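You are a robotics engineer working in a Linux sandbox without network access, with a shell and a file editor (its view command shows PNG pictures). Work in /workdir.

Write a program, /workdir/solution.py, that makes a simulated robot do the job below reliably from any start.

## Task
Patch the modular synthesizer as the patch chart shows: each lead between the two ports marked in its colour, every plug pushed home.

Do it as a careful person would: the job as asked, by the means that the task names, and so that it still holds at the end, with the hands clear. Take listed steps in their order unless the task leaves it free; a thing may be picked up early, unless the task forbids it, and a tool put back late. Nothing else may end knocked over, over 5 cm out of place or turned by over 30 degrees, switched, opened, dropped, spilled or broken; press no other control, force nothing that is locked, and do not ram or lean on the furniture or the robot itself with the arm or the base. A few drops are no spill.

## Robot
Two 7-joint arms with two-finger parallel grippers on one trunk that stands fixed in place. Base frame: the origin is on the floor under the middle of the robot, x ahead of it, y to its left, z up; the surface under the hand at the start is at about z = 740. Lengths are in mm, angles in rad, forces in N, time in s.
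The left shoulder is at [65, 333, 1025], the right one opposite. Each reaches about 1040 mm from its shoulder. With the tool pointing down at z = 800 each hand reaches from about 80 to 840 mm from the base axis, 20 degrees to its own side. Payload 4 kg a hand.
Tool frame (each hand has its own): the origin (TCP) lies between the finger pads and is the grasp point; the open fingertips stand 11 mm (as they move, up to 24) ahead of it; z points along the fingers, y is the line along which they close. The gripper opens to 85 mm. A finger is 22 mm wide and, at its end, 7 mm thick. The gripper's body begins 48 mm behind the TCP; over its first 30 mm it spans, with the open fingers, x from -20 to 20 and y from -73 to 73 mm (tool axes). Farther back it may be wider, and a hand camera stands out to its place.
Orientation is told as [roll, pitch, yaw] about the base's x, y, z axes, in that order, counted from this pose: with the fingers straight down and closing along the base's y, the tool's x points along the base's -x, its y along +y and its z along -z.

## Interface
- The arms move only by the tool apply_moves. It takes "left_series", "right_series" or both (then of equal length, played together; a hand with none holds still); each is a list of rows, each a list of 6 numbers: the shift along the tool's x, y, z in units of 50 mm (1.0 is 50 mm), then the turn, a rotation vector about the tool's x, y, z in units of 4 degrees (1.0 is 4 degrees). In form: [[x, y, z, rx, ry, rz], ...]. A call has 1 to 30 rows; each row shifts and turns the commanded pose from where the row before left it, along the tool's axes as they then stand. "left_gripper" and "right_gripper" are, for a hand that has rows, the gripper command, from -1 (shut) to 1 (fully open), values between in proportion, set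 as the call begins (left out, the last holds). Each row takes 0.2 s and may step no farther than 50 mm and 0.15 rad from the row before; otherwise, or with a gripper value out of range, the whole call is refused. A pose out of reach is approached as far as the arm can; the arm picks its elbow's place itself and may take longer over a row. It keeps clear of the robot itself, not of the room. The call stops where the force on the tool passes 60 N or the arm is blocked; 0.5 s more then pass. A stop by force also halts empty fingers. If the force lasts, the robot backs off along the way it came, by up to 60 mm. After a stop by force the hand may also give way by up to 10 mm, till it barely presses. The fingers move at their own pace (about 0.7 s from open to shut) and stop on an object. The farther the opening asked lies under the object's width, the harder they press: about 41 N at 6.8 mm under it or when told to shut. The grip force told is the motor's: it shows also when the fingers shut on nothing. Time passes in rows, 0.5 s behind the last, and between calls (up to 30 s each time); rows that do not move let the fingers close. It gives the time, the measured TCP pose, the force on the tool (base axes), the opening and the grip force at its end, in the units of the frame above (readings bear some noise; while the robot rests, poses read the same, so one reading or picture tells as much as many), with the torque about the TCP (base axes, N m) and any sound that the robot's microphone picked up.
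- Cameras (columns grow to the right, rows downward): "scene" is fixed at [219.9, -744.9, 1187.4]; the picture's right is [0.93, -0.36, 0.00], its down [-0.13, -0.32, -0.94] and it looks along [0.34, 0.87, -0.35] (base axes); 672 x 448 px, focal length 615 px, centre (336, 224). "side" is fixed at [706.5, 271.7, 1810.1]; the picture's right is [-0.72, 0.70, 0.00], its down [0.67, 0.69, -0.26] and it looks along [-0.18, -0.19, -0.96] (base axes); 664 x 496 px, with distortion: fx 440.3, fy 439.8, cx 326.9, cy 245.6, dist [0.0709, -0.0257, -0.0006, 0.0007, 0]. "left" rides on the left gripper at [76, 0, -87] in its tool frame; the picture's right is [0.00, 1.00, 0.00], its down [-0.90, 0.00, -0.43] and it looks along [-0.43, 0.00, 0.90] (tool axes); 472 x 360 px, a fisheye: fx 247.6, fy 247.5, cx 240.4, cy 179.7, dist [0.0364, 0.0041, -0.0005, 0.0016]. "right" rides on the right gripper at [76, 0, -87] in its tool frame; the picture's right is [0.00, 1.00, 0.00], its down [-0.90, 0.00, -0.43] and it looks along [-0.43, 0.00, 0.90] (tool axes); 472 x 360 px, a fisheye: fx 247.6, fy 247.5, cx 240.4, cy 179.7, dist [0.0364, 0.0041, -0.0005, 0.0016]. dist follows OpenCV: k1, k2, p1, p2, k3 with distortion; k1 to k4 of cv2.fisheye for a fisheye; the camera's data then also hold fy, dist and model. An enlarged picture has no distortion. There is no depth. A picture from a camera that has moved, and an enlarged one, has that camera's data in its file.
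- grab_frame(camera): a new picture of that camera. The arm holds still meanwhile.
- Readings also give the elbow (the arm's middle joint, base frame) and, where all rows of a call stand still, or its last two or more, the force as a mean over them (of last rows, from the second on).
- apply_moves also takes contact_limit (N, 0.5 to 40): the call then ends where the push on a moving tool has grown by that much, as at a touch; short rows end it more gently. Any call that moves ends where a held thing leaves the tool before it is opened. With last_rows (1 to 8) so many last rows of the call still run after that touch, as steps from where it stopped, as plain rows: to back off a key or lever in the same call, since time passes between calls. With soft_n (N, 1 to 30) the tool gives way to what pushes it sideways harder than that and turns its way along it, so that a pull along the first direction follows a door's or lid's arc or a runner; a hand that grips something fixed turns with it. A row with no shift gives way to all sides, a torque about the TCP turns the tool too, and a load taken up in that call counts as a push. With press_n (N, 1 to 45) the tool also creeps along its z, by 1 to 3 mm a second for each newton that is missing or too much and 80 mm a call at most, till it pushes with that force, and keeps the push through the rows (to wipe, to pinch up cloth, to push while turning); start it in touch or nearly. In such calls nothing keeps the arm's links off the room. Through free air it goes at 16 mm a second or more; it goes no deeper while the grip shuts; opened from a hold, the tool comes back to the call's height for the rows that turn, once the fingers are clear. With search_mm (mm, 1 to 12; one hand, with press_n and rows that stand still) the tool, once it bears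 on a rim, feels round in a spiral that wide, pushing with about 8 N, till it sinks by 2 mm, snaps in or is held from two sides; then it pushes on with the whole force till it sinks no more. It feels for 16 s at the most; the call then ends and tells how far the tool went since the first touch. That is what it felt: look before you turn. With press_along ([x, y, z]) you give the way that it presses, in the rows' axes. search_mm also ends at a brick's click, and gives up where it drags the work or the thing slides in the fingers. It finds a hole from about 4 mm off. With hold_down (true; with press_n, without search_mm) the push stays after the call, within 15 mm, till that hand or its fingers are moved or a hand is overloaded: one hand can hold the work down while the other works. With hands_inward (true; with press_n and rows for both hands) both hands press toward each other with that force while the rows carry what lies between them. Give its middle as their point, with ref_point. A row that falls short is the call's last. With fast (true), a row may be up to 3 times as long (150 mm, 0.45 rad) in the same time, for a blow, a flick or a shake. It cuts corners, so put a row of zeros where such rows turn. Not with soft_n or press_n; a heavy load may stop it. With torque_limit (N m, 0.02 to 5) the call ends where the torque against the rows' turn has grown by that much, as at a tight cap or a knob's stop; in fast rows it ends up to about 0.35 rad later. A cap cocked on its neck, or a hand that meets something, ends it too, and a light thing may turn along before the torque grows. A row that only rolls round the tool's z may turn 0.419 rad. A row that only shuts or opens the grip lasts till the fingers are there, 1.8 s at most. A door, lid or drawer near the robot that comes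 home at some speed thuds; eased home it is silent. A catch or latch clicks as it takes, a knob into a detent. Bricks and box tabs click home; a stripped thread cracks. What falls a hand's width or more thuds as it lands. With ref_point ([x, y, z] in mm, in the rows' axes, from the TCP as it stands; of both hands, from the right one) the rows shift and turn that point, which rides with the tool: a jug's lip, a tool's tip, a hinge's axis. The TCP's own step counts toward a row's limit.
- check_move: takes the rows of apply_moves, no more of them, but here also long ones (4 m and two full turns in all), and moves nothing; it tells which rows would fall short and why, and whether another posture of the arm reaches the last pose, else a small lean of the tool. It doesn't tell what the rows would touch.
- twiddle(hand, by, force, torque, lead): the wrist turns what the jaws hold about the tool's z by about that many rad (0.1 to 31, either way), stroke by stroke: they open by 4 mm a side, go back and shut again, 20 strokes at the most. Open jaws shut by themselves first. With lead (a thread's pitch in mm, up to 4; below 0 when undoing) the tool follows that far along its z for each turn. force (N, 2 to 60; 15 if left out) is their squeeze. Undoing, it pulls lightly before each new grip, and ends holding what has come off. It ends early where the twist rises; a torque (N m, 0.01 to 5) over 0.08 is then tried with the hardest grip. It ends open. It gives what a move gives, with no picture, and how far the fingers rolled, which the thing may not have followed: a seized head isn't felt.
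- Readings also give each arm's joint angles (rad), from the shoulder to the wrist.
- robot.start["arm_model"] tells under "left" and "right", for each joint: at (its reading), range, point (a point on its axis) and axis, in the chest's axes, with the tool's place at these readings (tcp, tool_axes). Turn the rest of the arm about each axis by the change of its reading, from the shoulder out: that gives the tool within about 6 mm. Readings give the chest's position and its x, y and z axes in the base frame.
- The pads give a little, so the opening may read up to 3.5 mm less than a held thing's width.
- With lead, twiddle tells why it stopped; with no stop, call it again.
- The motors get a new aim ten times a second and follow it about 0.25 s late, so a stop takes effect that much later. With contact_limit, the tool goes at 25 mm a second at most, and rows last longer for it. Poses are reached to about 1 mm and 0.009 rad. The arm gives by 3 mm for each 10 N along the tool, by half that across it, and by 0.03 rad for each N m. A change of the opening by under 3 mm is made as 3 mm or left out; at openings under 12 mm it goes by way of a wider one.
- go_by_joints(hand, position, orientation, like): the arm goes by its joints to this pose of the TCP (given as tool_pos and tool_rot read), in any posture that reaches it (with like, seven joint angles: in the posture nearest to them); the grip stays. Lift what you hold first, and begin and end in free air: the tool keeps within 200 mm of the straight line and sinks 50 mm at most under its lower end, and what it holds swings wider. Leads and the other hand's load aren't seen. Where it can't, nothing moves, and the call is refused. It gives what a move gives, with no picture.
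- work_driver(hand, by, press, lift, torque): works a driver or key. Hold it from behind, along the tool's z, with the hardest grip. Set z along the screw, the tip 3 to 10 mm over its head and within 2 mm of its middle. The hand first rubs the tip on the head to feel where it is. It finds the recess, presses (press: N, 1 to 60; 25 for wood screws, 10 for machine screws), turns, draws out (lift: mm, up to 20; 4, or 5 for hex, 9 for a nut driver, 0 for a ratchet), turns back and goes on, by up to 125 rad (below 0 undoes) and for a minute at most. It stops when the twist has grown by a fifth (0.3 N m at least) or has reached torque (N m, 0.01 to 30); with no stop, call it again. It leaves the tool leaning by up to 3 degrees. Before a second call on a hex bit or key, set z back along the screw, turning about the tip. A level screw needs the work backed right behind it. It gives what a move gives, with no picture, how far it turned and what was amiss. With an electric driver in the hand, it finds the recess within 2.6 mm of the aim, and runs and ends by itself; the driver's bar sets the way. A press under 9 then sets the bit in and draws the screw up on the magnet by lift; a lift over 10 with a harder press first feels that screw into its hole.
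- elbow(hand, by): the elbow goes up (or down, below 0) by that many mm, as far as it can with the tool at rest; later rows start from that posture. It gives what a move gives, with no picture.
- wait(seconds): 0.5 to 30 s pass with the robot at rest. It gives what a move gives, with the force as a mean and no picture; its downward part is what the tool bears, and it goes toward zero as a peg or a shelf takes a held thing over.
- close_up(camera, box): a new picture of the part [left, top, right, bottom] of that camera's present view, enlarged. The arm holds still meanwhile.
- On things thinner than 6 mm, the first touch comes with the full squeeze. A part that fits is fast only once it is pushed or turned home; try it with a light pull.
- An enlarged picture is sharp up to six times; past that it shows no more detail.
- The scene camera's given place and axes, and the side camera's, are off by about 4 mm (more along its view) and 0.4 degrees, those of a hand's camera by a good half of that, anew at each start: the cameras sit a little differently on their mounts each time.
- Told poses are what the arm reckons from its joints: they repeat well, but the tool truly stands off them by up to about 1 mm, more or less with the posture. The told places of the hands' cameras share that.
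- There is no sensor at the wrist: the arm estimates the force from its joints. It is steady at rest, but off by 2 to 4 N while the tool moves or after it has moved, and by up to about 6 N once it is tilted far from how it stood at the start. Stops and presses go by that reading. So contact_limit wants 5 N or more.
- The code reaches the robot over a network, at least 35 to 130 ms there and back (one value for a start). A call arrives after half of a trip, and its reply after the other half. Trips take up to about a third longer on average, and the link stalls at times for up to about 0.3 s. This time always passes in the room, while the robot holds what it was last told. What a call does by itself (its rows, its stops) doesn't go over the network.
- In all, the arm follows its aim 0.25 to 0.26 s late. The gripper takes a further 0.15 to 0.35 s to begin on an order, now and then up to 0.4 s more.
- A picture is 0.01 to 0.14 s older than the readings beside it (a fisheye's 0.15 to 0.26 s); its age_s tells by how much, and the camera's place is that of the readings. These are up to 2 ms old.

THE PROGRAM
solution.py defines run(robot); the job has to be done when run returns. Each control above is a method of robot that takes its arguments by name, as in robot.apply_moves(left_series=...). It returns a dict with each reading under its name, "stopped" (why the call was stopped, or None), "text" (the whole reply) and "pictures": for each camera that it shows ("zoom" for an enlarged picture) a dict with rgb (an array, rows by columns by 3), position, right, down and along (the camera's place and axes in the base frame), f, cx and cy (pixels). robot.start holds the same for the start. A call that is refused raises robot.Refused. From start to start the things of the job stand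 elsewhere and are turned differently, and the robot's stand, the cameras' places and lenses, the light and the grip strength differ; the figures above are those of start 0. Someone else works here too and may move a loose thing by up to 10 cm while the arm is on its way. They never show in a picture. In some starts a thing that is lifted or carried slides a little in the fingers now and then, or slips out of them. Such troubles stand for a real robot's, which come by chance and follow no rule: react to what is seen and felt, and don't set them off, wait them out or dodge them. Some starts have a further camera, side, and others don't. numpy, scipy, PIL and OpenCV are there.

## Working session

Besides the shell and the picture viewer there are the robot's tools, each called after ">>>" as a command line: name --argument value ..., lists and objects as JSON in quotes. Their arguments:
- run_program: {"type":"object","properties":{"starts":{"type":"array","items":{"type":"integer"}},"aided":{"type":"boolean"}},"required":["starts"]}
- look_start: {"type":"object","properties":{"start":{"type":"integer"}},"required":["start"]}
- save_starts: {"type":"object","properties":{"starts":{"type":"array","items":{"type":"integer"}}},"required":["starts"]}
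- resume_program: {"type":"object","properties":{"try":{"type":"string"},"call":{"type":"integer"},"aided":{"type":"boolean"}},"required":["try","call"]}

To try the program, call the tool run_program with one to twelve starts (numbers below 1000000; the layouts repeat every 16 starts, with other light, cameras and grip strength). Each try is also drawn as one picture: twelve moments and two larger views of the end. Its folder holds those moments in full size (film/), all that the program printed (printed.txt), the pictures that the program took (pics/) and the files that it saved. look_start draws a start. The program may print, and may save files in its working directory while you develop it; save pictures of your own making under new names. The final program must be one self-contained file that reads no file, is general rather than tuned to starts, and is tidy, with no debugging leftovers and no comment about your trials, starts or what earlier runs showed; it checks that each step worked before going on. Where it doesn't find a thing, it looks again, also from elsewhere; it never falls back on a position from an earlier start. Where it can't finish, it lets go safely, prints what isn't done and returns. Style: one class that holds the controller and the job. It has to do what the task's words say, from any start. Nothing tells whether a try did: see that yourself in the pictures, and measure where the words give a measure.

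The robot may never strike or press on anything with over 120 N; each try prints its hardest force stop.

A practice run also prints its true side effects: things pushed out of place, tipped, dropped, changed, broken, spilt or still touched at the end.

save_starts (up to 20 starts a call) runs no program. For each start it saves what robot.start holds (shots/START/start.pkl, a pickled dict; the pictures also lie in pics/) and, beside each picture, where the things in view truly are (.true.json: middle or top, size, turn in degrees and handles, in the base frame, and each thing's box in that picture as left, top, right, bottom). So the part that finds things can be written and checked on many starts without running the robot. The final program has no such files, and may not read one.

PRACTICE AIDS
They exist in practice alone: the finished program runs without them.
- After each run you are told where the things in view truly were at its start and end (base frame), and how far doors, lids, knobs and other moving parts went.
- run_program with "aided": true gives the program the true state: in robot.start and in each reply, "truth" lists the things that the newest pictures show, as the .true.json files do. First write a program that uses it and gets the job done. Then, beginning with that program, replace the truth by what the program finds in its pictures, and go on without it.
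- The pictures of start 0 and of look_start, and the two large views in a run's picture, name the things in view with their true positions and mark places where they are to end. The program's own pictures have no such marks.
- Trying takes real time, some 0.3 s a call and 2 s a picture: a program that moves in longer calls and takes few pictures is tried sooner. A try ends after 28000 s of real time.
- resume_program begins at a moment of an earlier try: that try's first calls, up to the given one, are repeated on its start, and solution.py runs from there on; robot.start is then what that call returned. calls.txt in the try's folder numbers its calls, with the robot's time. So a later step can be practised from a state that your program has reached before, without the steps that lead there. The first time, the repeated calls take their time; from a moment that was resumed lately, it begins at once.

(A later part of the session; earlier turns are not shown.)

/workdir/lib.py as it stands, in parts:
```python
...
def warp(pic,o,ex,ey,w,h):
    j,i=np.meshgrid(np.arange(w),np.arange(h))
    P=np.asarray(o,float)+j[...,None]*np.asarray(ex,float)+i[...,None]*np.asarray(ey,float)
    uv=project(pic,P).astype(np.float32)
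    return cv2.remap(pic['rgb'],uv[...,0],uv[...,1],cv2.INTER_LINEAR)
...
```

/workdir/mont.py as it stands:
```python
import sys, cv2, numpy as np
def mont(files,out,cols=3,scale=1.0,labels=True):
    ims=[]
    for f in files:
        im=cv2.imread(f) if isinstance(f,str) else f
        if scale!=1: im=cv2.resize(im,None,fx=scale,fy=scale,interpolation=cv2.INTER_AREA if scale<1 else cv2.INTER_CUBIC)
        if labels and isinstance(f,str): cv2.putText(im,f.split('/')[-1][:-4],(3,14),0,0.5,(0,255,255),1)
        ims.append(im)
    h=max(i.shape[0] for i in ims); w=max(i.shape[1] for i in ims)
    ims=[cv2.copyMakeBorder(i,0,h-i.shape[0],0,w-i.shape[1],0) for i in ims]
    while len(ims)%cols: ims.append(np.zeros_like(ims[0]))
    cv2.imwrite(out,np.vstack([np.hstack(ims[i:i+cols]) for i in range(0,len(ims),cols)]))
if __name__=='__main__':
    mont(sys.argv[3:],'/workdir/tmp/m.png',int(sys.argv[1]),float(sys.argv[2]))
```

View /workdir/tmp/m.png

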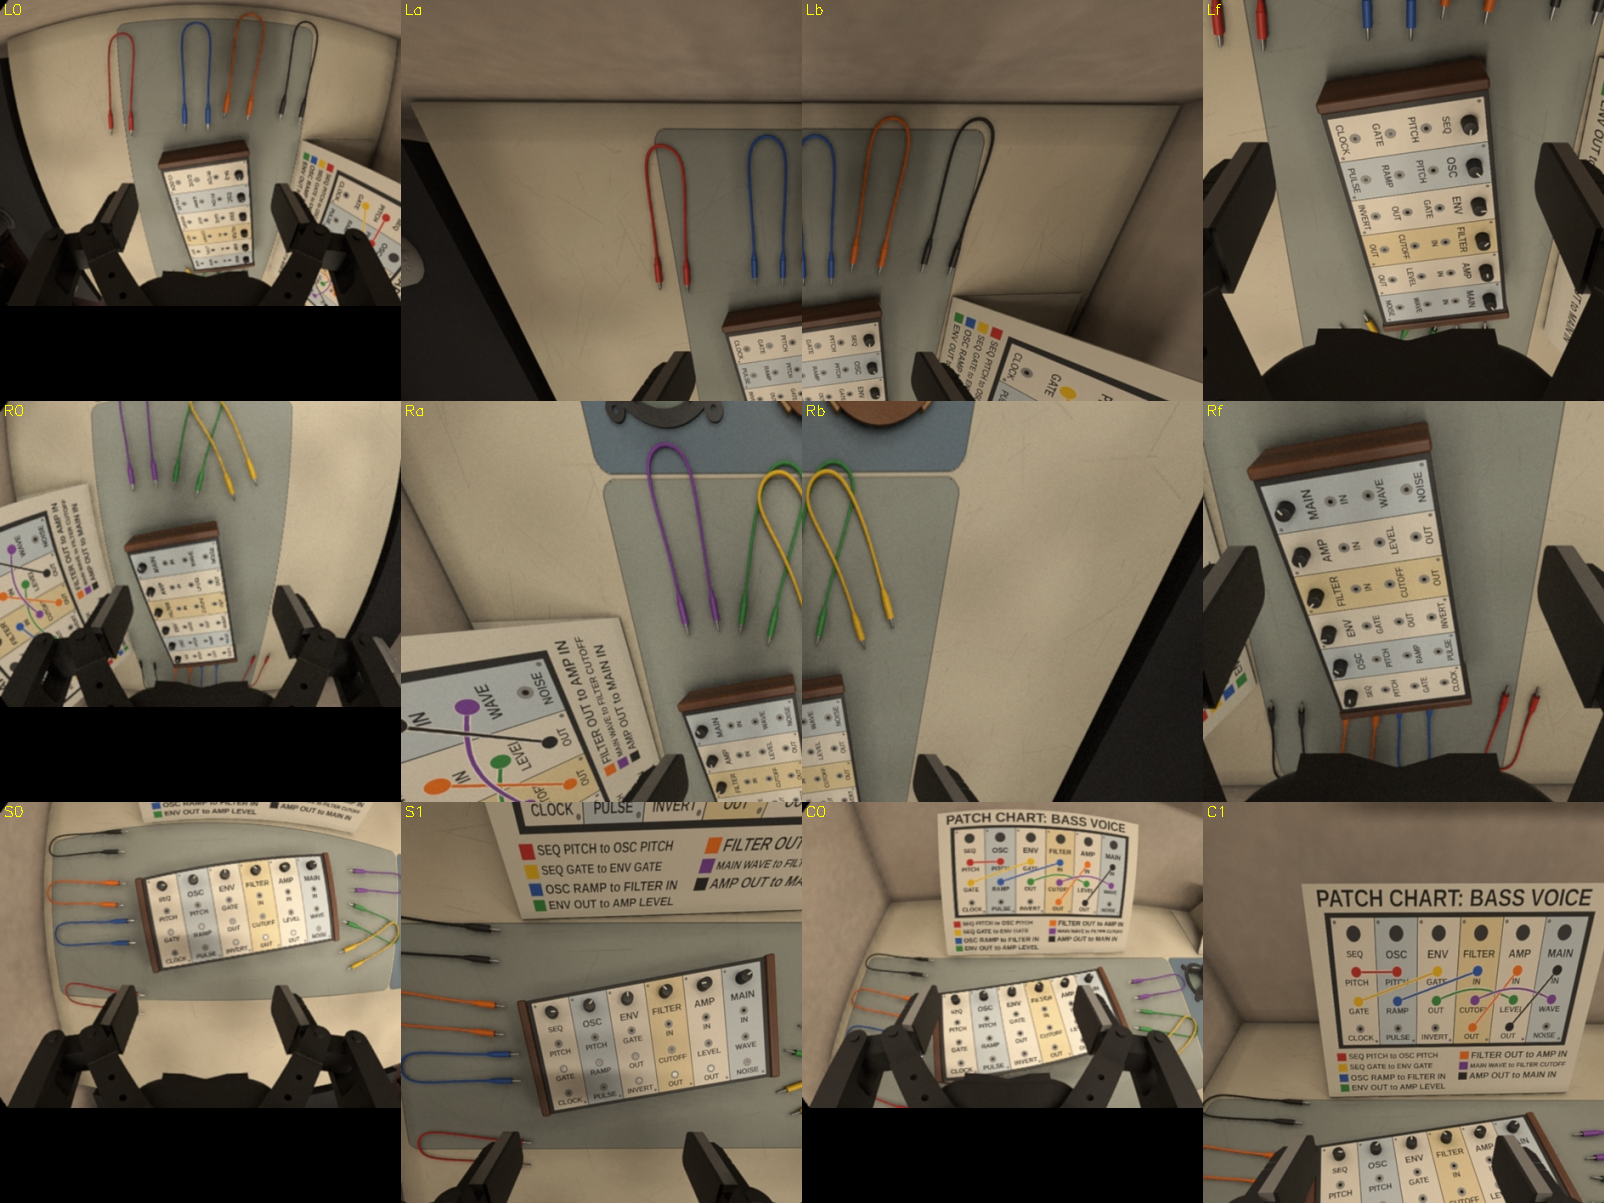

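>>> run_program --starts '[36,37,38,39,40,41,42,43,44,45,46,47]' --aided true

```text
start 36: the program ran to its end; ended at 30 s after 18 calls; force stops 0; side effects: none; picture: runs/017_start36/film.png
truly, at the start (base frame, mm): red lead middle [403.0, 320.0, 742.0]; red plug middle [429.0, 228.0, 744.0], turned 64.0 degrees; red plug middle [464.0, 247.0, 744.0], turned 172.0 degrees; yellow lead middle [516.0, -164.0, 742.0]; yellow plug middle [442.0, -103.0, 744.0], turned -167.0 degrees; yellow plug middle [473.0, -78.0, 744.0], turned 74.0 degrees; blue lead middle [583.0, 441.0, 742.0]; blue plug middle [557.0, 350.0, 744.0], turned 26.0 degrees; blue plug middle [597.0, 350.0, 744.0], turned 163.0 degrees; green lead middle [560.0, -77.0, 745.0]; green plug middle [495.0, -10.0, 744.0], turned -151.0 degrees; green plug middle [528.0, 13.0, 744.0], turned -146.0 degrees; orange lead middle [662.0, 439.0, 742.0]; orange plug middle [635.0, 349.0, 744.0], turned 15.0 degrees; orange plug middle [675.0, 346.0, 744.0], turned 156.0 degrees; purple lead middle [590.0, -212.0, 742.0]
truly, at the end (base frame, mm): red lead middle [403.0, 320.0, 742.0]; red plug middle [429.0, 228.0, 744.0], turned 64.0 degrees; red plug middle [464.0, 247.0, 744.0], turned 172.0 degrees; yellow lead middle [516.0, -164.0, 742.0]; yellow plug middle [442.0, -103.0, 744.0], turned -167.0 degrees; yellow plug middle [473.0, -78.0, 744.0], turned 74.0 degrees; blue lead middle [583.0, 441.0, 742.0]; blue plug middle [557.0, 350.0, 744.0], turned 26.0 degrees; blue plug middle [597.0, 350.0, 744.0], turned 163.0 degrees; green lead middle [560.0, -77.0, 745.0]; green plug middle [495.0, -10.0, 744.0], turned -151.0 degrees; green plug middle [528.0, 13.0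, 744.0], turned -146.0 degrees; orange lead middle [662.0, 439.0, 742.0]; orange plug middle [635.0, 349.0, 744.0], turned 15.0 degrees; orange plug middle [675.0, 346.0, 744.0], turned 156.0 degrees; purple lead middle [590.0, -212.0, 742.0]
ik [ 0.53  0.28  0.14  1.42 -0.04  1.45 -1.96] 0.0001
[0.538, 0.279, 0.148, 1.421, -0.037, 1.443, -1.963] None
ik [ 0.2   0.19  0.16  1.54 -0.03  1.42 -1.61] 0.0001
[0.197, 0.192, 0.155, 1.534, -0.031, 1.419, -1.611] None
left [0.885, 0.351, 0.241, 2.297, 2.206, 0.672, -2.752] [157.1, 221.1, 1419.1]

start 37: the program ran to its end; ended at 30 s after 18 calls; force stops 0; side effects: none; picture: runs/017_start37/film.png
truly, at the start (base frame, mm): red lead middle [503.0, 412.0, 742.0]; red plug middle [487.0, 318.0, 744.0], turned 39.0 degrees; red plug middle [527.0, 320.0, 744.0], turned 147.0 degrees; yellow lead middle [419.0, -101.0, 742.0]; yellow plug middle [423.0, -5.0, 744.0], turned 141.0 degrees; yellow plug middle [461.0, -15.0, 744.0], turned 12.0 degrees; blue lead middle [443.0, 294.0, 742.0]; blue plug middle [457.0, 200.0, 744.0], turned 57.0 degrees; blue plug middle [494.0, 214.0, 744.0], turned 164.0 degrees; green lead middle [598.0, -231.0, 742.0]; green plug middle [605.0, -135.0, 744.0], turned 139.0 degrees; green plug middle [644.0, -146.0, 744.0], turned 10.0 degrees; orange lead middle [660.0, 406.0, 742.0]; orange plug middle [639.0, 312.0, 744.0], turned 36.0 degrees; orange plug middle [679.0, 312.0, 744.0], turned 143.0 degrees; purple lead middle [696.0, -265.0, 742.0]
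truly, at the end (base frame, mm): red lead middle [503.0, 412.0, 742.0]; red plug middle [487.0, 318.0, 744.0], turned 39.0 degrees; red plug middle [527.0, 320.0, 744.0], turned 147.0 degrees; yellow lead middle [419.0, -101.0, 742.0]; yellow plug middle [423.0, -5.0, 744.0], turned 141.0 degrees; yellow plug middle [461.0, -15.0, 744.0], turned 12.0 degrees; blue lead middle [443.0, 294.0, 742.0]; blue plug middle [457.0, 200.0, 744.0], turned 57.0 degrees; blue plug middle [494.0, 214.0, 744.0], turned 164.0 degrees; green lead middle [598.0, -231.0, 742.0]; green plug middle [605.0, -135.0, 744.0], turned 139.0 degrees; green plug middle [644.0, -146.0, 744.0], turned 10.0 degrees; orange lead middle [660.0, 406.0, 742.0]; orange plug middle [639.0, 312.0, 744.0], turned 36.0 degrees; orange plug middle [679.0, 312.0, 744.0], turned 143.0 degrees; purple lead middle [696.0, -265.0, 742.0]
ik [ 0.53  0.28  0.14  1.42 -0.04  1.45 -1.96] 0.0001
[0.538, 0.279, 0.148, 1.419, -0.04, 1.443, -1.962] None
ik [ 0.2   0.19  0.16  1.54 -0.03  1.42 -1.61] 0.0001
[0.199, 0.188, 0.159, 1.538, -0.031, 1.415, -1.609] None
left [0.894, 0.349, 0.246, 2.292, 2.185, 0.661, -2.731] [154.9, 219.9, 1420.0]

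start 38: the program ran to its end; ended at 33 s after 18 calls; force stops 0; side effects: none; picture: runs/017_start38/film.png
truly, at the start (base frame, mm): red lead middle [518.0, 298.0, 742.0]; red plug middle [501.0, 204.0, 744.0], turned 38.0 degrees; red plug middle [541.0, 205.0, 744.0], turned 146.0 degrees; yellow lead middle [555.0, -198.0, 742.0]; yellow plug middle [561.0, -102.0, 744.0], turned 142.0 degrees; yellow plug middle [600.0, -113.0, 744.0], turned 16.0 degrees; blue lead middle [645.0, 425.0, 742.0]; blue plug middle [614.0, 335.0, 744.0], turned 29.0 degrees; blue plug middle [654.0, 330.0, 744.0], turned 137.0 degrees; green lead middle [528.0, -107.0, 742.0]; green plug middle [520.0, -12.0, 744.0], turned 154.0 degrees; green plug middle [560.0, -17.0, 744.0], turned 27.0 degrees; orange lead middle [755.0, 304.0, 742.0]; orange plug middle [776.0, 226.0, 744.0], turned 25.0 degrees; orange plug middle [816.0, 229.0, 744.0], turned 159.0 degrees; purple lead middle [814.0, -222.0, 742.0]
truly, at the end (base frame, mm): red lead middle [518.0, 298.0, 742.0]; red plug middle [501.0, 204.0, 744.0], turned 38.0 degrees; red plug middle [541.0, 205.0, 744.0], turned 146.0 degrees; yellow lead middle [555.0, -198.0, 742.0]; yellow plug middle [561.0, -102.0, 744.0], turned 142.0 degrees; yellow plug middle [600.0, -113.0, 744.0], turned 16.0 degrees; blue lead middle [645.0, 425.0, 742.0]; blue plug middle [614.0, 335.0, 744.0], turned 29.0 degrees; blue plug middle [654.0, 330.0, 744.0], turned 137.0 degrees; green lead middle [528.0, -107.0, 742.0]; green plug middle [520.0, -12.0, 744.0], turned 154.0 degrees; green plug middle [560.0, -17.0, 744.0], turned 27.0 degrees; orange lead middle [755.0, 304.0, 742.0]; orange plug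 middle [776.0, 226.0, 744.0], turned 25.0 degrees; orange plug middle [816.0, 229.0, 744.0], turned 159.0 degrees; purple lead middle [814.0, -222.0, 742.0]
ik [ 0.53  0.28  0.14  1.42 -0.04  1.45 -1.96] 0.0001
[0.538, 0.281, 0.147, 1.415, -0.037, 1.449, -1.958] None
ik [ 0.2   0.19  0.16  1.54 -0.03  1.42 -1.61] 0.0001
[0.211, 0.192, 0.175, 1.532, -0.037, 1.424, -1.607] None
left [0.901, 0.354, 0.253, 2.295, 2.199, 0.668, -2.749] [156.0, 218.1, 1419.0]

start 39: the program ran to its end; ended at 30 s after 18 calls; force stops 0; side effects: none; picture: runs/017_start39/film.png
truly, at the start (base frame, mm): red lead middle [398.0, 342.0, 742.0]; red plug middle [402.0, 247.0, 744.0], turned 51.0 degrees; red plug middle [441.0, 257.0, 744.0], turned 158.0 degrees; yellow lead middle [551.0, -252.0, 742.0]; yellow plug middle [516.0, -163.0, 744.0], turned 164.0 degrees; yellow plug middle [556.0, -157.0, 744.0], turned 35.0 degrees; blue lead middle [543.0, 416.0, 742.0]; blue plug middle [552.0, 321.0, 744.0], turned 54.0 degrees; blue plug middle [590.0, 333.0, 744.0], turned 162.0 degrees; green lead middle [613.0, -217.0, 742.0]; green plug middle [604.0, -122.0, 744.0], turned 148.0 degrees; green plug middle [644.0, -127.0, 744.0], turned 20.0 degrees; orange lead middle [661.0, 413.0, 742.0]; orange plug middle [651.0, 318.0, 744.0], turned 42.0 degrees; orange plug middle [691.0, 322.0, 744.0], turned 150.0 degrees; purple lead middle [693.0, -224.0, 742.0]
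truly, at the end (base frame, mm): red lead middle [398.0, 342.0, 742.0]; red plug middle [402.0, 247.0, 744.0], turned 51.0 degrees; red plug middle [441.0, 257.0, 744.0], turned 158.0 degrees; yellow lead middle [551.0, -252.0, 742.0]; yellow plug middle [516.0, -163.0, 744.0], turned 164.0 degrees; yellow plug middle [556.0, -157.0, 744.0], turned 35.0 degrees; blue lead middle [543.0, 416.0, 742.0]; blue plug middle [552.0, 321.0, 744.0], turned 54.0 degrees; blue plug middle [590.0, 333.0, 744.0], turned 162.0 degrees; green lead middle [613.0, -217.0, 742.0]; green plug middle [604.0, -122.0, 744.0], turned 148.0 degrees; green plug middle [644.0, -127.0, 744.0], turned 20.0 degrees; orange lead middle [661.0, 413.0, 742.0]; orange plug middle [651.0, 318.0, 744.0], turned 42.0 degrees; orange plug middle [691.0, 322.0, 744.0], turned 150.0 degrees; purple lead middle [693.0, -224.0, 742.0]
ik [ 0.53  0.28  0.14  1.42 -0.04  1.45 -1.96] 0.0001
[0.529, 0.279, 0.138, 1.417, -0.037, 1.443, -1.96] None
ik [ 0.2   0.19  0.16  1.54 -0.03  1.42 -1.61] 0.0001
[0.195, 0.19, 0.154, 1.538, -0.031, 1.415, -1.609] None
left [0.901, 0.353, 0.257, 2.29, 2.182, 0.661, -2.728] [155.9, 218.1, 1418.9]

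start 40: the program ran to its end; ended at 29 s after 18 calls; force stops 0; side effects: none; picture: runs/017_start40/film.png
truly, at the start (base frame, mm): red lead middle [475.0, 307.0, 742.0]; red plug middle [418.0, 230.0, 744.0], turned 12.0 degrees; red plug middle [454.0, 213.0, 744.0], turned 119.0 degrees; yellow lead middle [385.0, -105.0, 742.0]; yellow plug middle [412.0, -13.0, 744.0], turned 126.0 degrees; yellow plug middle [447.0, -32.0, 744.0], turned -2.0 degrees; blue lead middle [602.0, 395.0, 742.0]; blue plug middle [567.0, 307.0, 744.0], turned 26.0 degrees; blue plug middle [606.0, 300.0, 744.0], turned 134.0 degrees; green lead middle [629.0, -241.0, 742.0]; green plug middle [613.0, -147.0, 744.0], turned 153.0 degrees; green plug middle [653.0, -148.0, 744.0], turned 24.0 degrees; orange lead middle [684.0, 386.0, 742.0]; orange plug middle [642.0, 300.0, 744.0], turned 23.0 degrees; orange plug middle [681.0, 291.0, 744.0], turned 130.0 degrees; purple lead middle [699.0, -216.0, 742.0]
truly, at the end (base frame, mm): red lead middle [475.0, 307.0, 742.0]; red plug middle [418.0, 230.0, 744.0], turned 12.0 degrees; red plug middle [454.0, 213.0, 744.0], turned 119.0 degrees; yellow lead middle [385.0, -105.0, 742.0]; yellow plug middle [412.0, -13.0, 744.0], turned 126.0 degrees; yellow plug middle [447.0, -32.0, 744.0], turned -2.0 degrees; blue lead middle [602.0, 395.0, 742.0]; blue plug middle [567.0, 307.0, 744.0], turned 26.0 degrees; blue plug middle [606.0, 300.0, 744.0], turned 134.0 degrees; green lead middle [629.0, -241.0, 742.0]; green plug middle [613.0, -147.0, 744.0], turned 153.0 degrees; green plug middle [653.0, -148.0, 744.0], turned 24.0 degrees; orange lead middle [684.0, 386.0, 742.0]; orange plug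 middle [642.0, 300.0, 744.0], turned 23.0 degrees; orange plug middle [681.0, 291.0, 744.0], turned 130.0 degrees; purple lead middle [699.0, -216.0, 742.0]
ik [ 0.53  0.28  0.14  1.42 -0.04  1.45 -1.96] 0.0001
[0.539, 0.281, 0.148, 1.417, -0.037, 1.447, -1.96] None
ik [ 0.2   0.19  0.16  1.54 -0.03  1.42 -1.61] 0.0001
[0.222, 0.194, 0.185, 1.534, -0.035, 1.422, -1.606] None
left [0.887, 0.349, 0.234, 2.295, 2.19, 0.674, -2.738] [156.1, 220.9, 1420.0]

start 41: the program ran to its end; ended at 21 s after 18 calls; force stops 0; side effects: none; picture: runs/017_start41/film.png
truly, at the start (base frame, mm): red lead middle [543.0, 526.0, 742.0]; red plug middle [539.0, 430.0, 744.0], turned 46.0 degrees; red plug middle [579.0, 437.0, 744.0], turned 154.0 degrees; yellow lead middle [605.0, -53.0, 745.0]; yellow plug middle [543.0, 18.0, 744.0], turned 34.0 degrees; yellow plug middle [578.0, 37.0, 744.0], turned 32.0 degrees; blue lead middle [491.0, 377.0, 742.0]; blue plug middle [514.0, 284.0, 744.0], turned 62.0 degrees; blue plug middle [550.0, 302.0, 744.0], turned 170.0 degrees; green lead middle [636.0, -157.0, 742.0]; green plug middle [654.0, -64.0, 744.0], turned 121.0 degrees; green plug middle [691.0, -80.0, 744.0], turned -2.0 degrees; orange lead middle [698.0, 501.0, 742.0]; orange plug middle [688.0, 406.0, 744.0], turned 27.0 degrees; orange plug middle [728.0, 411.0, 744.0], turned 162.0 degrees; purple lead middle [797.0, -117.0, 742.0]
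truly, at the end (base frame, mm): red lead middle [543.0, 526.0, 742.0]; red plug middle [539.0, 430.0, 744.0], turned 46.0 degrees; red plug middle [579.0, 437.0, 744.0], turned 154.0 degrees; yellow lead middle [605.0, -53.0, 745.0]; yellow plug middle [543.0, 18.0, 744.0], turned 34.0 degrees; yellow plug middle [578.0, 37.0, 744.0], turned 32.0 degrees; blue lead middle [491.0, 377.0, 742.0]; blue plug middle [514.0, 284.0, 744.0], turned 62.0 degrees; blue plug middle [550.0, 302.0, 744.0], turned 170.0 degrees; green lead middle [636.0, -157.0, 742.0]; green plug middle [654.0, -64.0, 744.0], turned 121.0 degrees; green plug middle [691.0, -80.0, 744.0], turned -2.0 degrees; orange lead middle [698.0, 501.0, 742.0]; orange plug middle [688.0, 406.0, 744.0], turned 27.0 degrees; orange plug middle [728.0, 411.0, 744.0], turned 162.0 degrees; purple lead middle [797.0, -117.0, 742.0]
ik [ 0.53  0.28  0.14  1.42 -0.04  1.45 -1.96] 0.0001
[0.532, 0.281, 0.138, 1.417, -0.035, 1.447, -1.965] None
ik [ 0.2   0.19  0.16  1.54 -0.03  1.42 -1.61] 0.0001
[0.211, 0.192, 0.175, 1.534, -0.037, 1.421, -1.606] None
left [0.897, 0.351, 0.251, 2.295, 2.196, 0.663, -2.744] [155.2, 220.0, 1418.9]

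start 42: the program ran to its end; ended at 23 s after 18 calls; force stops 0; side effects: none; picture: runs/017_start42/film.png
truly, at the start (base frame, mm): red lead middle [577.0, 380.0, 742.0]; red plug middle [505.0, 318.0, 744.0], turned -2.0 degrees; red plug middle [537.0, 294.0, 744.0], turned 114.0 degrees; yellow lead middle [553.0, -147.0, 742.0]; yellow plug middle [529.0, -55.0, 744.0], turned 157.0 degrees; yellow plug middle [569.0, -53.0, 744.0], turned 29.0 degrees; blue lead middle [625.0, 406.0, 744.0]; blue plug middle [606.0, 312.0, 745.0], turned -18.0 degrees; blue plug middle [645.0, 313.0, 744.0], turned 1.0 degrees; green lead middle [681.0, -230.0, 742.0]; green plug middle [654.0, -138.0, 744.0], turned 134.0 degrees; green plug middle [694.0, -136.0, 744.0], turned 61.0 degrees; orange lead middle [740.0, 405.0, 742.0]; orange plug middle [700.0, 318.0, 744.0], turned 5.0 degrees; orange plug middle [739.0, 309.0, 744.0], turned 134.0 degrees; purple lead middle [716.0, -255.0, 744.0]
truly, at the end (base frame, mm): red lead middle [577.0, 380.0, 742.0]; red plug middle [505.0, 318.0, 744.0], turned -2.0 degrees; red plug middle [537.0, 294.0, 744.0], turned 114.0 degrees; yellow lead middle [553.0, -147.0, 742.0]; yellow plug middle [529.0, -55.0, 744.0], turned 157.0 degrees; yellow plug middle [569.0, -53.0, 744.0], turned 29.0 degrees; blue lead middle [625.0, 406.0, 744.0]; blue plug middle [606.0, 312.0, 745.0], turned -18.0 degrees; blue plug middle [645.0, 313.0, 744.0], turned 1.0 degrees; green lead middle [681.0, -230.0, 742.0]; green plug middle [654.0, -138.0, 744.0], turned 134.0 degrees; green plug middle [694.0, -136.0, 744.0], turned 61.0 degrees; orange lead middle [740.0, 405.0, 742.0]; orange plug middle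 [700.0, 318.0, 744.0], turned 5.0 degrees; orange plug middle [739.0, 309.0, 744.0], turned 134.0 degrees; purple lead middle [716.0, -255.0, 744.0]
ik [ 0.53  0.28  0.14  1.42 -0.04  1.45 -1.96] 0.0001
[0.539, 0.281, 0.148, 1.417, -0.038, 1.447, -1.963] None
ik [ 0.2   0.19  0.16  1.54 -0.03  1.42 -1.61] 0.0001
[0.209, 0.187, 0.169, 1.541, -0.031, 1.412, -1.611] None
left [0.899, 0.347, 0.255, 2.292, 2.187, 0.651, -2.731] [155.0, 220.0, 1420.1]

start 43: the program ran to its end; ended at 21 s after 18 calls; force stops 0; side effects: none; picture: runs/017_start43/film.png
truly, at the start (base frame, mm): red lead middle [414.0, 377.0, 742.0]; red plug middle [398.0, 283.0, 744.0], turned 39.0 degrees; red plug middle [438.0, 285.0, 744.0], turned 146.0 degrees; yellow lead middle [551.0, -215.0, 742.0]; yellow plug middle [515.0, -126.0, 744.0], turned 165.0 degrees; yellow plug middle [554.0, -119.0, 744.0], turned 36.0 degrees; blue lead middle [578.0, 428.0, 742.0]; blue plug middle [553.0, 335.0, 744.0], turned 34.0 degrees; blue plug middle [593.0, 333.0, 744.0], turned 141.0 degrees; green lead middle [634.0, -214.0, 742.0]; green plug middle [605.0, -123.0, 744.0], turned 161.0 degrees; green plug middle [645.0, -119.0, 744.0], turned 32.0 degrees; orange lead middle [659.0, 439.0, 742.0]; orange plug middle [631.0, 348.0, 744.0], turned 23.0 degrees; orange plug middle [671.0, 346.0, 744.0], turned 158.0 degrees; purple lead middle [744.0, -195.0, 742.0]
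truly, at the end (base frame, mm): red lead middle [414.0, 377.0, 742.0]; red plug middle [398.0, 283.0, 744.0], turned 39.0 degrees; red plug middle [438.0, 285.0, 744.0], turned 146.0 degrees; yellow lead middle [551.0, -215.0, 742.0]; yellow plug middle [515.0, -126.0, 744.0], turned 165.0 degrees; yellow plug middle [554.0, -119.0, 744.0], turned 36.0 degrees; blue lead middle [578.0, 428.0, 742.0]; blue plug middle [553.0, 335.0, 744.0], turned 34.0 degrees; blue plug middle [593.0, 333.0, 744.0], turned 141.0 degrees; green lead middle [634.0, -214.0, 742.0]; green plug middle [605.0, -123.0, 744.0], turned 161.0 degrees; green plug middle [645.0, -119.0, 744.0], turned 32.0 degrees; orange lead middle [659.0, 439.0, 742.0]; orange plug middle [631.0, 348.0, 744.0], turned 23.0 degrees; orange plug middle [671.0, 346.0, 744.0], turned 158.0 degrees; purple lead middle [744.0, -195.0, 742.0]
ik [ 0.53  0.28  0.14  1.42 -0.04  1.45 -1.96] 0.0001
[0.536, 0.284, 0.145, 1.414, -0.037, 1.45, -1.962] None
ik [ 0.2   0.19  0.16  1.54 -0.03  1.42 -1.61] 0.0001
[0.225, 0.192, 0.187, 1.536, -0.035, 1.421, -1.611] None
left [0.89, 0.347, 0.25, 2.299, 2.218, 0.66, -2.761] [155.0, 221.0, 1420.1]

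start 44: the program ran to its end; ended at 22 s after 18 calls; force stops 0; side effects: none; picture: runs/017_start44/film.png
truly, at the start (base frame, mm): red lead middle [467.0, 415.0, 742.0]; red plug middle [452.0, 321.0, 744.0], turned 39.0 degrees; red plug middle [492.0, 323.0, 744.0], turned 147.0 degrees; yellow lead middle [527.0, -167.0, 742.0]; yellow plug middle [542.0, -73.0, 744.0], turned 134.0 degrees; yellow plug middle [579.0, -87.0, 744.0], turned 6.0 degrees; blue lead middle [611.0, 434.0, 742.0]; blue plug middle [572.0, 347.0, 744.0], turned 24.0 degrees; blue plug middle [611.0, 339.0, 744.0], turned 132.0 degrees; green lead middle [700.0, -183.0, 742.0]; green plug middle [655.0, -98.0, 744.0], turned 171.0 degrees; green plug middle [693.0, -87.0, 744.0], turned 43.0 degrees; orange lead middle [710.0, 466.0, 743.0]; orange plug middle [681.0, 373.0, 744.0], turned 174.0 degrees; orange plug middle [721.0, 372.0, 744.0], turned 173.0 degrees; purple lead middle [780.0, -168.0, 742.0]
truly, at the end (base frame, mm): red lead middle [467.0, 415.0, 742.0]; red plug middle [452.0, 321.0, 744.0], turned 39.0 degrees; red plug middle [492.0, 323.0, 744.0], turned 147.0 degrees; yellow lead middle [527.0, -167.0, 742.0]; yellow plug middle [542.0, -73.0, 744.0], turned 134.0 degrees; yellow plug middle [579.0, -87.0, 744.0], turned 6.0 degrees; blue lead middle [611.0, 434.0, 742.0]; blue plug middle [572.0, 347.0, 744.0], turned 24.0 degrees; blue plug middle [611.0, 339.0, 744.0], turned 132.0 degrees; green lead middle [700.0, -183.0, 742.0]; green plug middle [655.0, -98.0, 744.0], turned 171.0 degrees; green plug middle [693.0, -87.0, 744.0], turned 43.0 degrees; orange lead middle [710.0, 466.0, 743.0]; orange plug middle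 [681.0, 373.0, 744.0], turned 174.0 degrees; orange plug middle [721.0, 372.0, 744.0], turned 173.0 degrees; purple lead middle [780.0, -168.0, 742.0]
ik [ 0.53  0.28  0.14  1.42 -0.04  1.45 -1.96] 0.0001
[0.536, 0.283, 0.147, 1.414, -0.04, 1.45, -1.96] None
ik [ 0.2   0.19  0.16  1.54 -0.03  1.42 -1.61] 0.0001
[0.206, 0.19, 0.169, 1.536, -0.035, 1.419, -1.606] None
left [0.899, 0.353, 0.255, 2.293, 2.197, 0.663, -2.744] [155.9, 219.2, 1418.9]

start 45: the program ran to its end; ended at 22 s after 18 calls; force stops 0; side effects: none; picture: runs/017_start45/film.png
truly, at the start (base frame, mm): red lead middle [479.0, 356.0, 742.0]; red plug middle [476.0, 260.0, 744.0], turned 47.0 degrees; red plug middle [516.0, 267.0, 744.0], turned 154.0 degrees; yellow lead middle [551.0, -147.0, 742.0]; yellow plug middle [576.0, -55.0, 744.0], turned 128.0 degrees; yellow plug middle [612.0, -73.0, 744.0], turned -1.0 degrees; blue lead middle [653.0, 469.0, 742.0]; blue plug middle [618.0, 380.0, 744.0], turned 8.0 degrees; blue plug middle [657.0, 373.0, 744.0], turned 144.0 degrees; green lead middle [680.0, -196.0, 742.0]; green plug middle [661.0, -103.0, 744.0], turned 154.0 degrees; green plug middle [701.0, -103.0, 744.0], turned 26.0 degrees; orange lead middle [715.0, 495.0, 743.0]; orange plug middle [690.0, 408.0, 744.0], turned 14.0 degrees; orange plug middle [730.0, 404.0, 744.0], turned 147.0 degrees; purple lead middle [740.0, -177.0, 742.0]
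truly, at the end (base frame, mm): red lead middle [479.0, 356.0, 742.0]; red plug middle [476.0, 260.0, 744.0], turned 47.0 degrees; red plug middle [516.0, 267.0, 744.0], turned 154.0 degrees; yellow lead middle [551.0, -147.0, 742.0]; yellow plug middle [576.0, -55.0, 744.0], turned 128.0 degrees; yellow plug middle [612.0, -73.0, 744.0], turned -1.0 degrees; blue lead middle [653.0, 469.0, 742.0]; blue plug middle [618.0, 380.0, 744.0], turned 8.0 degrees; blue plug middle [657.0, 373.0, 744.0], turned 144.0 degrees; green lead middle [680.0, -196.0, 742.0]; green plug middle [661.0, -103.0, 744.0], turned 154.0 degrees; green plug middle [701.0, -103.0, 744.0], turned 26.0 degrees; orange lead middle [715.0, 495.0, 743.0]; orange plug middle [690.0, 408.0, 744.0], turned 14.0 degrees; orange plug middle [730.0, 404.0, 744.0], turned 147.0 degrees; purple lead middle [740.0, -177.0, 742.0]
ik [ 0.53  0.28  0.14  1.42 -0.04  1.45 -1.96] 0.0001
[0.536, 0.281, 0.148, 1.417, -0.042, 1.447, -1.96] None
ik [ 0.2   0.19  0.16  1.54 -0.03  1.42 -1.61] 0.0001
[0.232, 0.19, 0.195, 1.538, -0.037, 1.419, -1.609] None
left [0.892, 0.349, 0.253, 2.3, 2.22, 0.667, -2.759] [156.0, 219.9, 1420.0]

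start 46: the program ran to its end; ended at 31 s after 18 calls; force stops 0; side effects: none; picture: runs/017_start46/film.png
truly, at the start (base frame, mm): red lead middle [496.0, 397.0, 742.0]; red plug middle [491.0, 301.0, 744.0], turned 45.0 degrees; red plug middle [530.0, 308.0, 744.0], turned 153.0 degrees; yellow lead middle [457.0, -169.0, 742.0]; yellow plug middle [446.0, -74.0, 744.0], turned 150.0 degrees; yellow plug middle [486.0, -78.0, 744.0], turned 21.0 degrees; blue lead middle [450.0, 327.0, 742.0]; blue plug middle [433.0, 232.0, 744.0], turned 38.0 degrees; blue plug middle [473.0, 234.0, 744.0], turned 146.0 degrees; green lead middle [624.0, -216.0, 742.0]; green plug middle [596.0, -125.0, 744.0], turned 132.0 degrees; green plug middle [636.0, -121.0, 744.0], turned 25.0 degrees; orange lead middle [657.0, 408.0, 743.0]; orange plug middle [621.0, 318.0, 744.0], turned 166.0 degrees; orange plug middle [660.0, 314.0, 745.0], turned -173.0 degrees; purple lead middle [675.0, -232.0, 744.0]
truly, at the end (base frame, mm): red lead middle [496.0, 397.0, 742.0]; red plug middle [491.0, 301.0, 744.0], turned 45.0 degrees; red plug middle [530.0, 308.0, 744.0], turned 153.0 degrees; yellow lead middle [457.0, -169.0, 742.0]; yellow plug middle [446.0, -74.0, 744.0], turned 150.0 degrees; yellow plug middle [486.0, -78.0, 744.0], turned 21.0 degrees; blue lead middle [450.0, 327.0, 742.0]; blue plug middle [433.0, 232.0, 744.0], turned 38.0 degrees; blue plug middle [473.0, 234.0, 744.0], turned 146.0 degrees; green lead middle [624.0, -216.0, 742.0]; green plug middle [596.0, -125.0, 744.0], turned 132.0 degrees; green plug middle [636.0, -121.0, 744.0], turned 25.0 degrees; orange lead middle [657.0, 408.0, 743.0]; orange plug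 middle [621.0, 318.0, 744.0], turned 166.0 degrees; orange plug middle [660.0, 314.0, 745.0], turned -173.0 degrees; purple lead middle [675.0, -232.0, 744.0]
ik [ 0.53  0.28  0.14  1.42 -0.04  1.45 -1.96] 0.0001
[0.56, 0.279, 0.18, 1.422, -0.049, 1.442, -1.953] None
ik [ 0.2   0.19  0.16  1.54 -0.03  1.42 -1.61] 0.0001
[0.206, 0.19, 0.166, 1.536, -0.03, 1.421, -1.611] None
left [0.895, 0.349, 0.251, 2.293, 2.196, 0.661, -2.744] [154.9, 220.0, 1420.1]

start 47: the program ran to its end; ended at 24 s after 18 calls; force stops 0; side effects: none; picture: runs/017_start47/film.png
truly, at the start (base frame, mm): red lead middle [515.0, 419.0, 742.0]; red plug middle [480.0, 330.0, 744.0], turned 27.0 degrees; red plug middle [520.0, 324.0, 744.0], turned 135.0 degrees; yellow lead middle [528.0, -241.0, 742.0]; yellow plug middle [503.0, -149.0, 744.0], turned 158.0 degrees; yellow plug middle [543.0, -147.0, 744.0], turned 29.0 degrees; blue lead middle [590.0, 436.0, 742.0]; blue plug middle [575.0, 343.0, 744.0], turned 27.0 degrees; blue plug middle [615.0, 344.0, 744.0], turned 148.0 degrees; green lead middle [633.0, -235.0, 742.0]; green plug middle [594.0, -148.0, 744.0], turned 167.0 degrees; green plug middle [633.0, -140.0, 744.0], turned 38.0 degrees; orange lead middle [669.0, 444.0, 742.0]; orange plug middle [655.0, 353.0, 744.0], turned 15.0 degrees; orange plug middle [695.0, 352.0, 744.0], turned 140.0 degrees; purple lead middle [694.0, -251.0, 742.0]
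truly, at the end (base frame, mm): red lead middle [515.0, 419.0, 742.0]; red plug middle [480.0, 330.0, 744.0], turned 27.0 degrees; red plug middle [520.0, 324.0, 744.0], turned 135.0 degrees; yellow lead middle [528.0, -241.0, 742.0]; yellow plug middle [503.0, -149.0, 744.0], turned 158.0 degrees; yellow plug middle [543.0, -147.0, 744.0], turned 29.0 degrees; blue lead middle [590.0, 436.0, 742.0]; blue plug middle [575.0, 343.0, 744.0], turned 27.0 degrees; blue plug middle [615.0, 344.0, 744.0], turned 148.0 degrees; green lead middle [633.0, -235.0, 742.0]; green plug middle [594.0, -148.0, 744.0], turned 167.0 degrees; green plug middle [633.0, -140.0, 744.0], turned 38.0 degrees; orange lead middle [669.0, 444.0, 742.0]; orange plug middle [655.0, 353.0, 744.0], turned 15.0 degrees; orange plug middle [695.0, 352.0, 744.0], turned 140.0 degrees; purple lead middle [694.0, -251.0, 742.0]
ik [ 0.53  0.28  0.14  1.42 -0.04  1.45 -1.96] 0.0001
[0.543, 0.281, 0.161, 1.419, -0.049, 1.447, -1.953] None
ik [ 0.2   0.19  0.16  1.54 -0.03  1.42 -1.61] 0.0001
[0.246, 0.188, 0.209, 1.541, -0.035, 1.414, -1.607] None
left [0.897, 0.346, 0.25, 2.292, 2.183, 0.656, -2.73] [153.9, 221.2, 1420.1]
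```

```bash
cd /workdir; mkdir -p data; for d in runs/016_start* runs/017_start*; do n=${d##*start}; ln -sfn ../$d data/$((n-32)); done; ls data
cat > tmp/v1.py <<'E'
import sys; sys.path.insert(0,'/workdir')
from lib import *
from mont import mont
def L(i,n): return pickle.load(open(f'/workdir/data/{i}/{n}.pkl','rb'))['pic']
ims=[]
for i in range(16):
    a=warp(L(i,'L0'),[940,640,744],[0,-1.6,0],[-1.6,0,0],300,380); b=warp(L(i,'R0'),[940,160,744],[0,-1.6,0],[-1.6,0,0],280,380)
    im=np.hstack([a,b])[:,:,::-1].copy(); cv2.putText(im,str(i),(5,370),0,0.7,(0,0,255),2); ims.append(im)
mont(ims[:9],'tmp/m.png',3); mont(ims[9:],'tmp/m2.png',3)
E
python3 tmp/v1.py
```

```text
0
1
10
11
12
13
14
15
2
3
4
5
6
7
8
9
```

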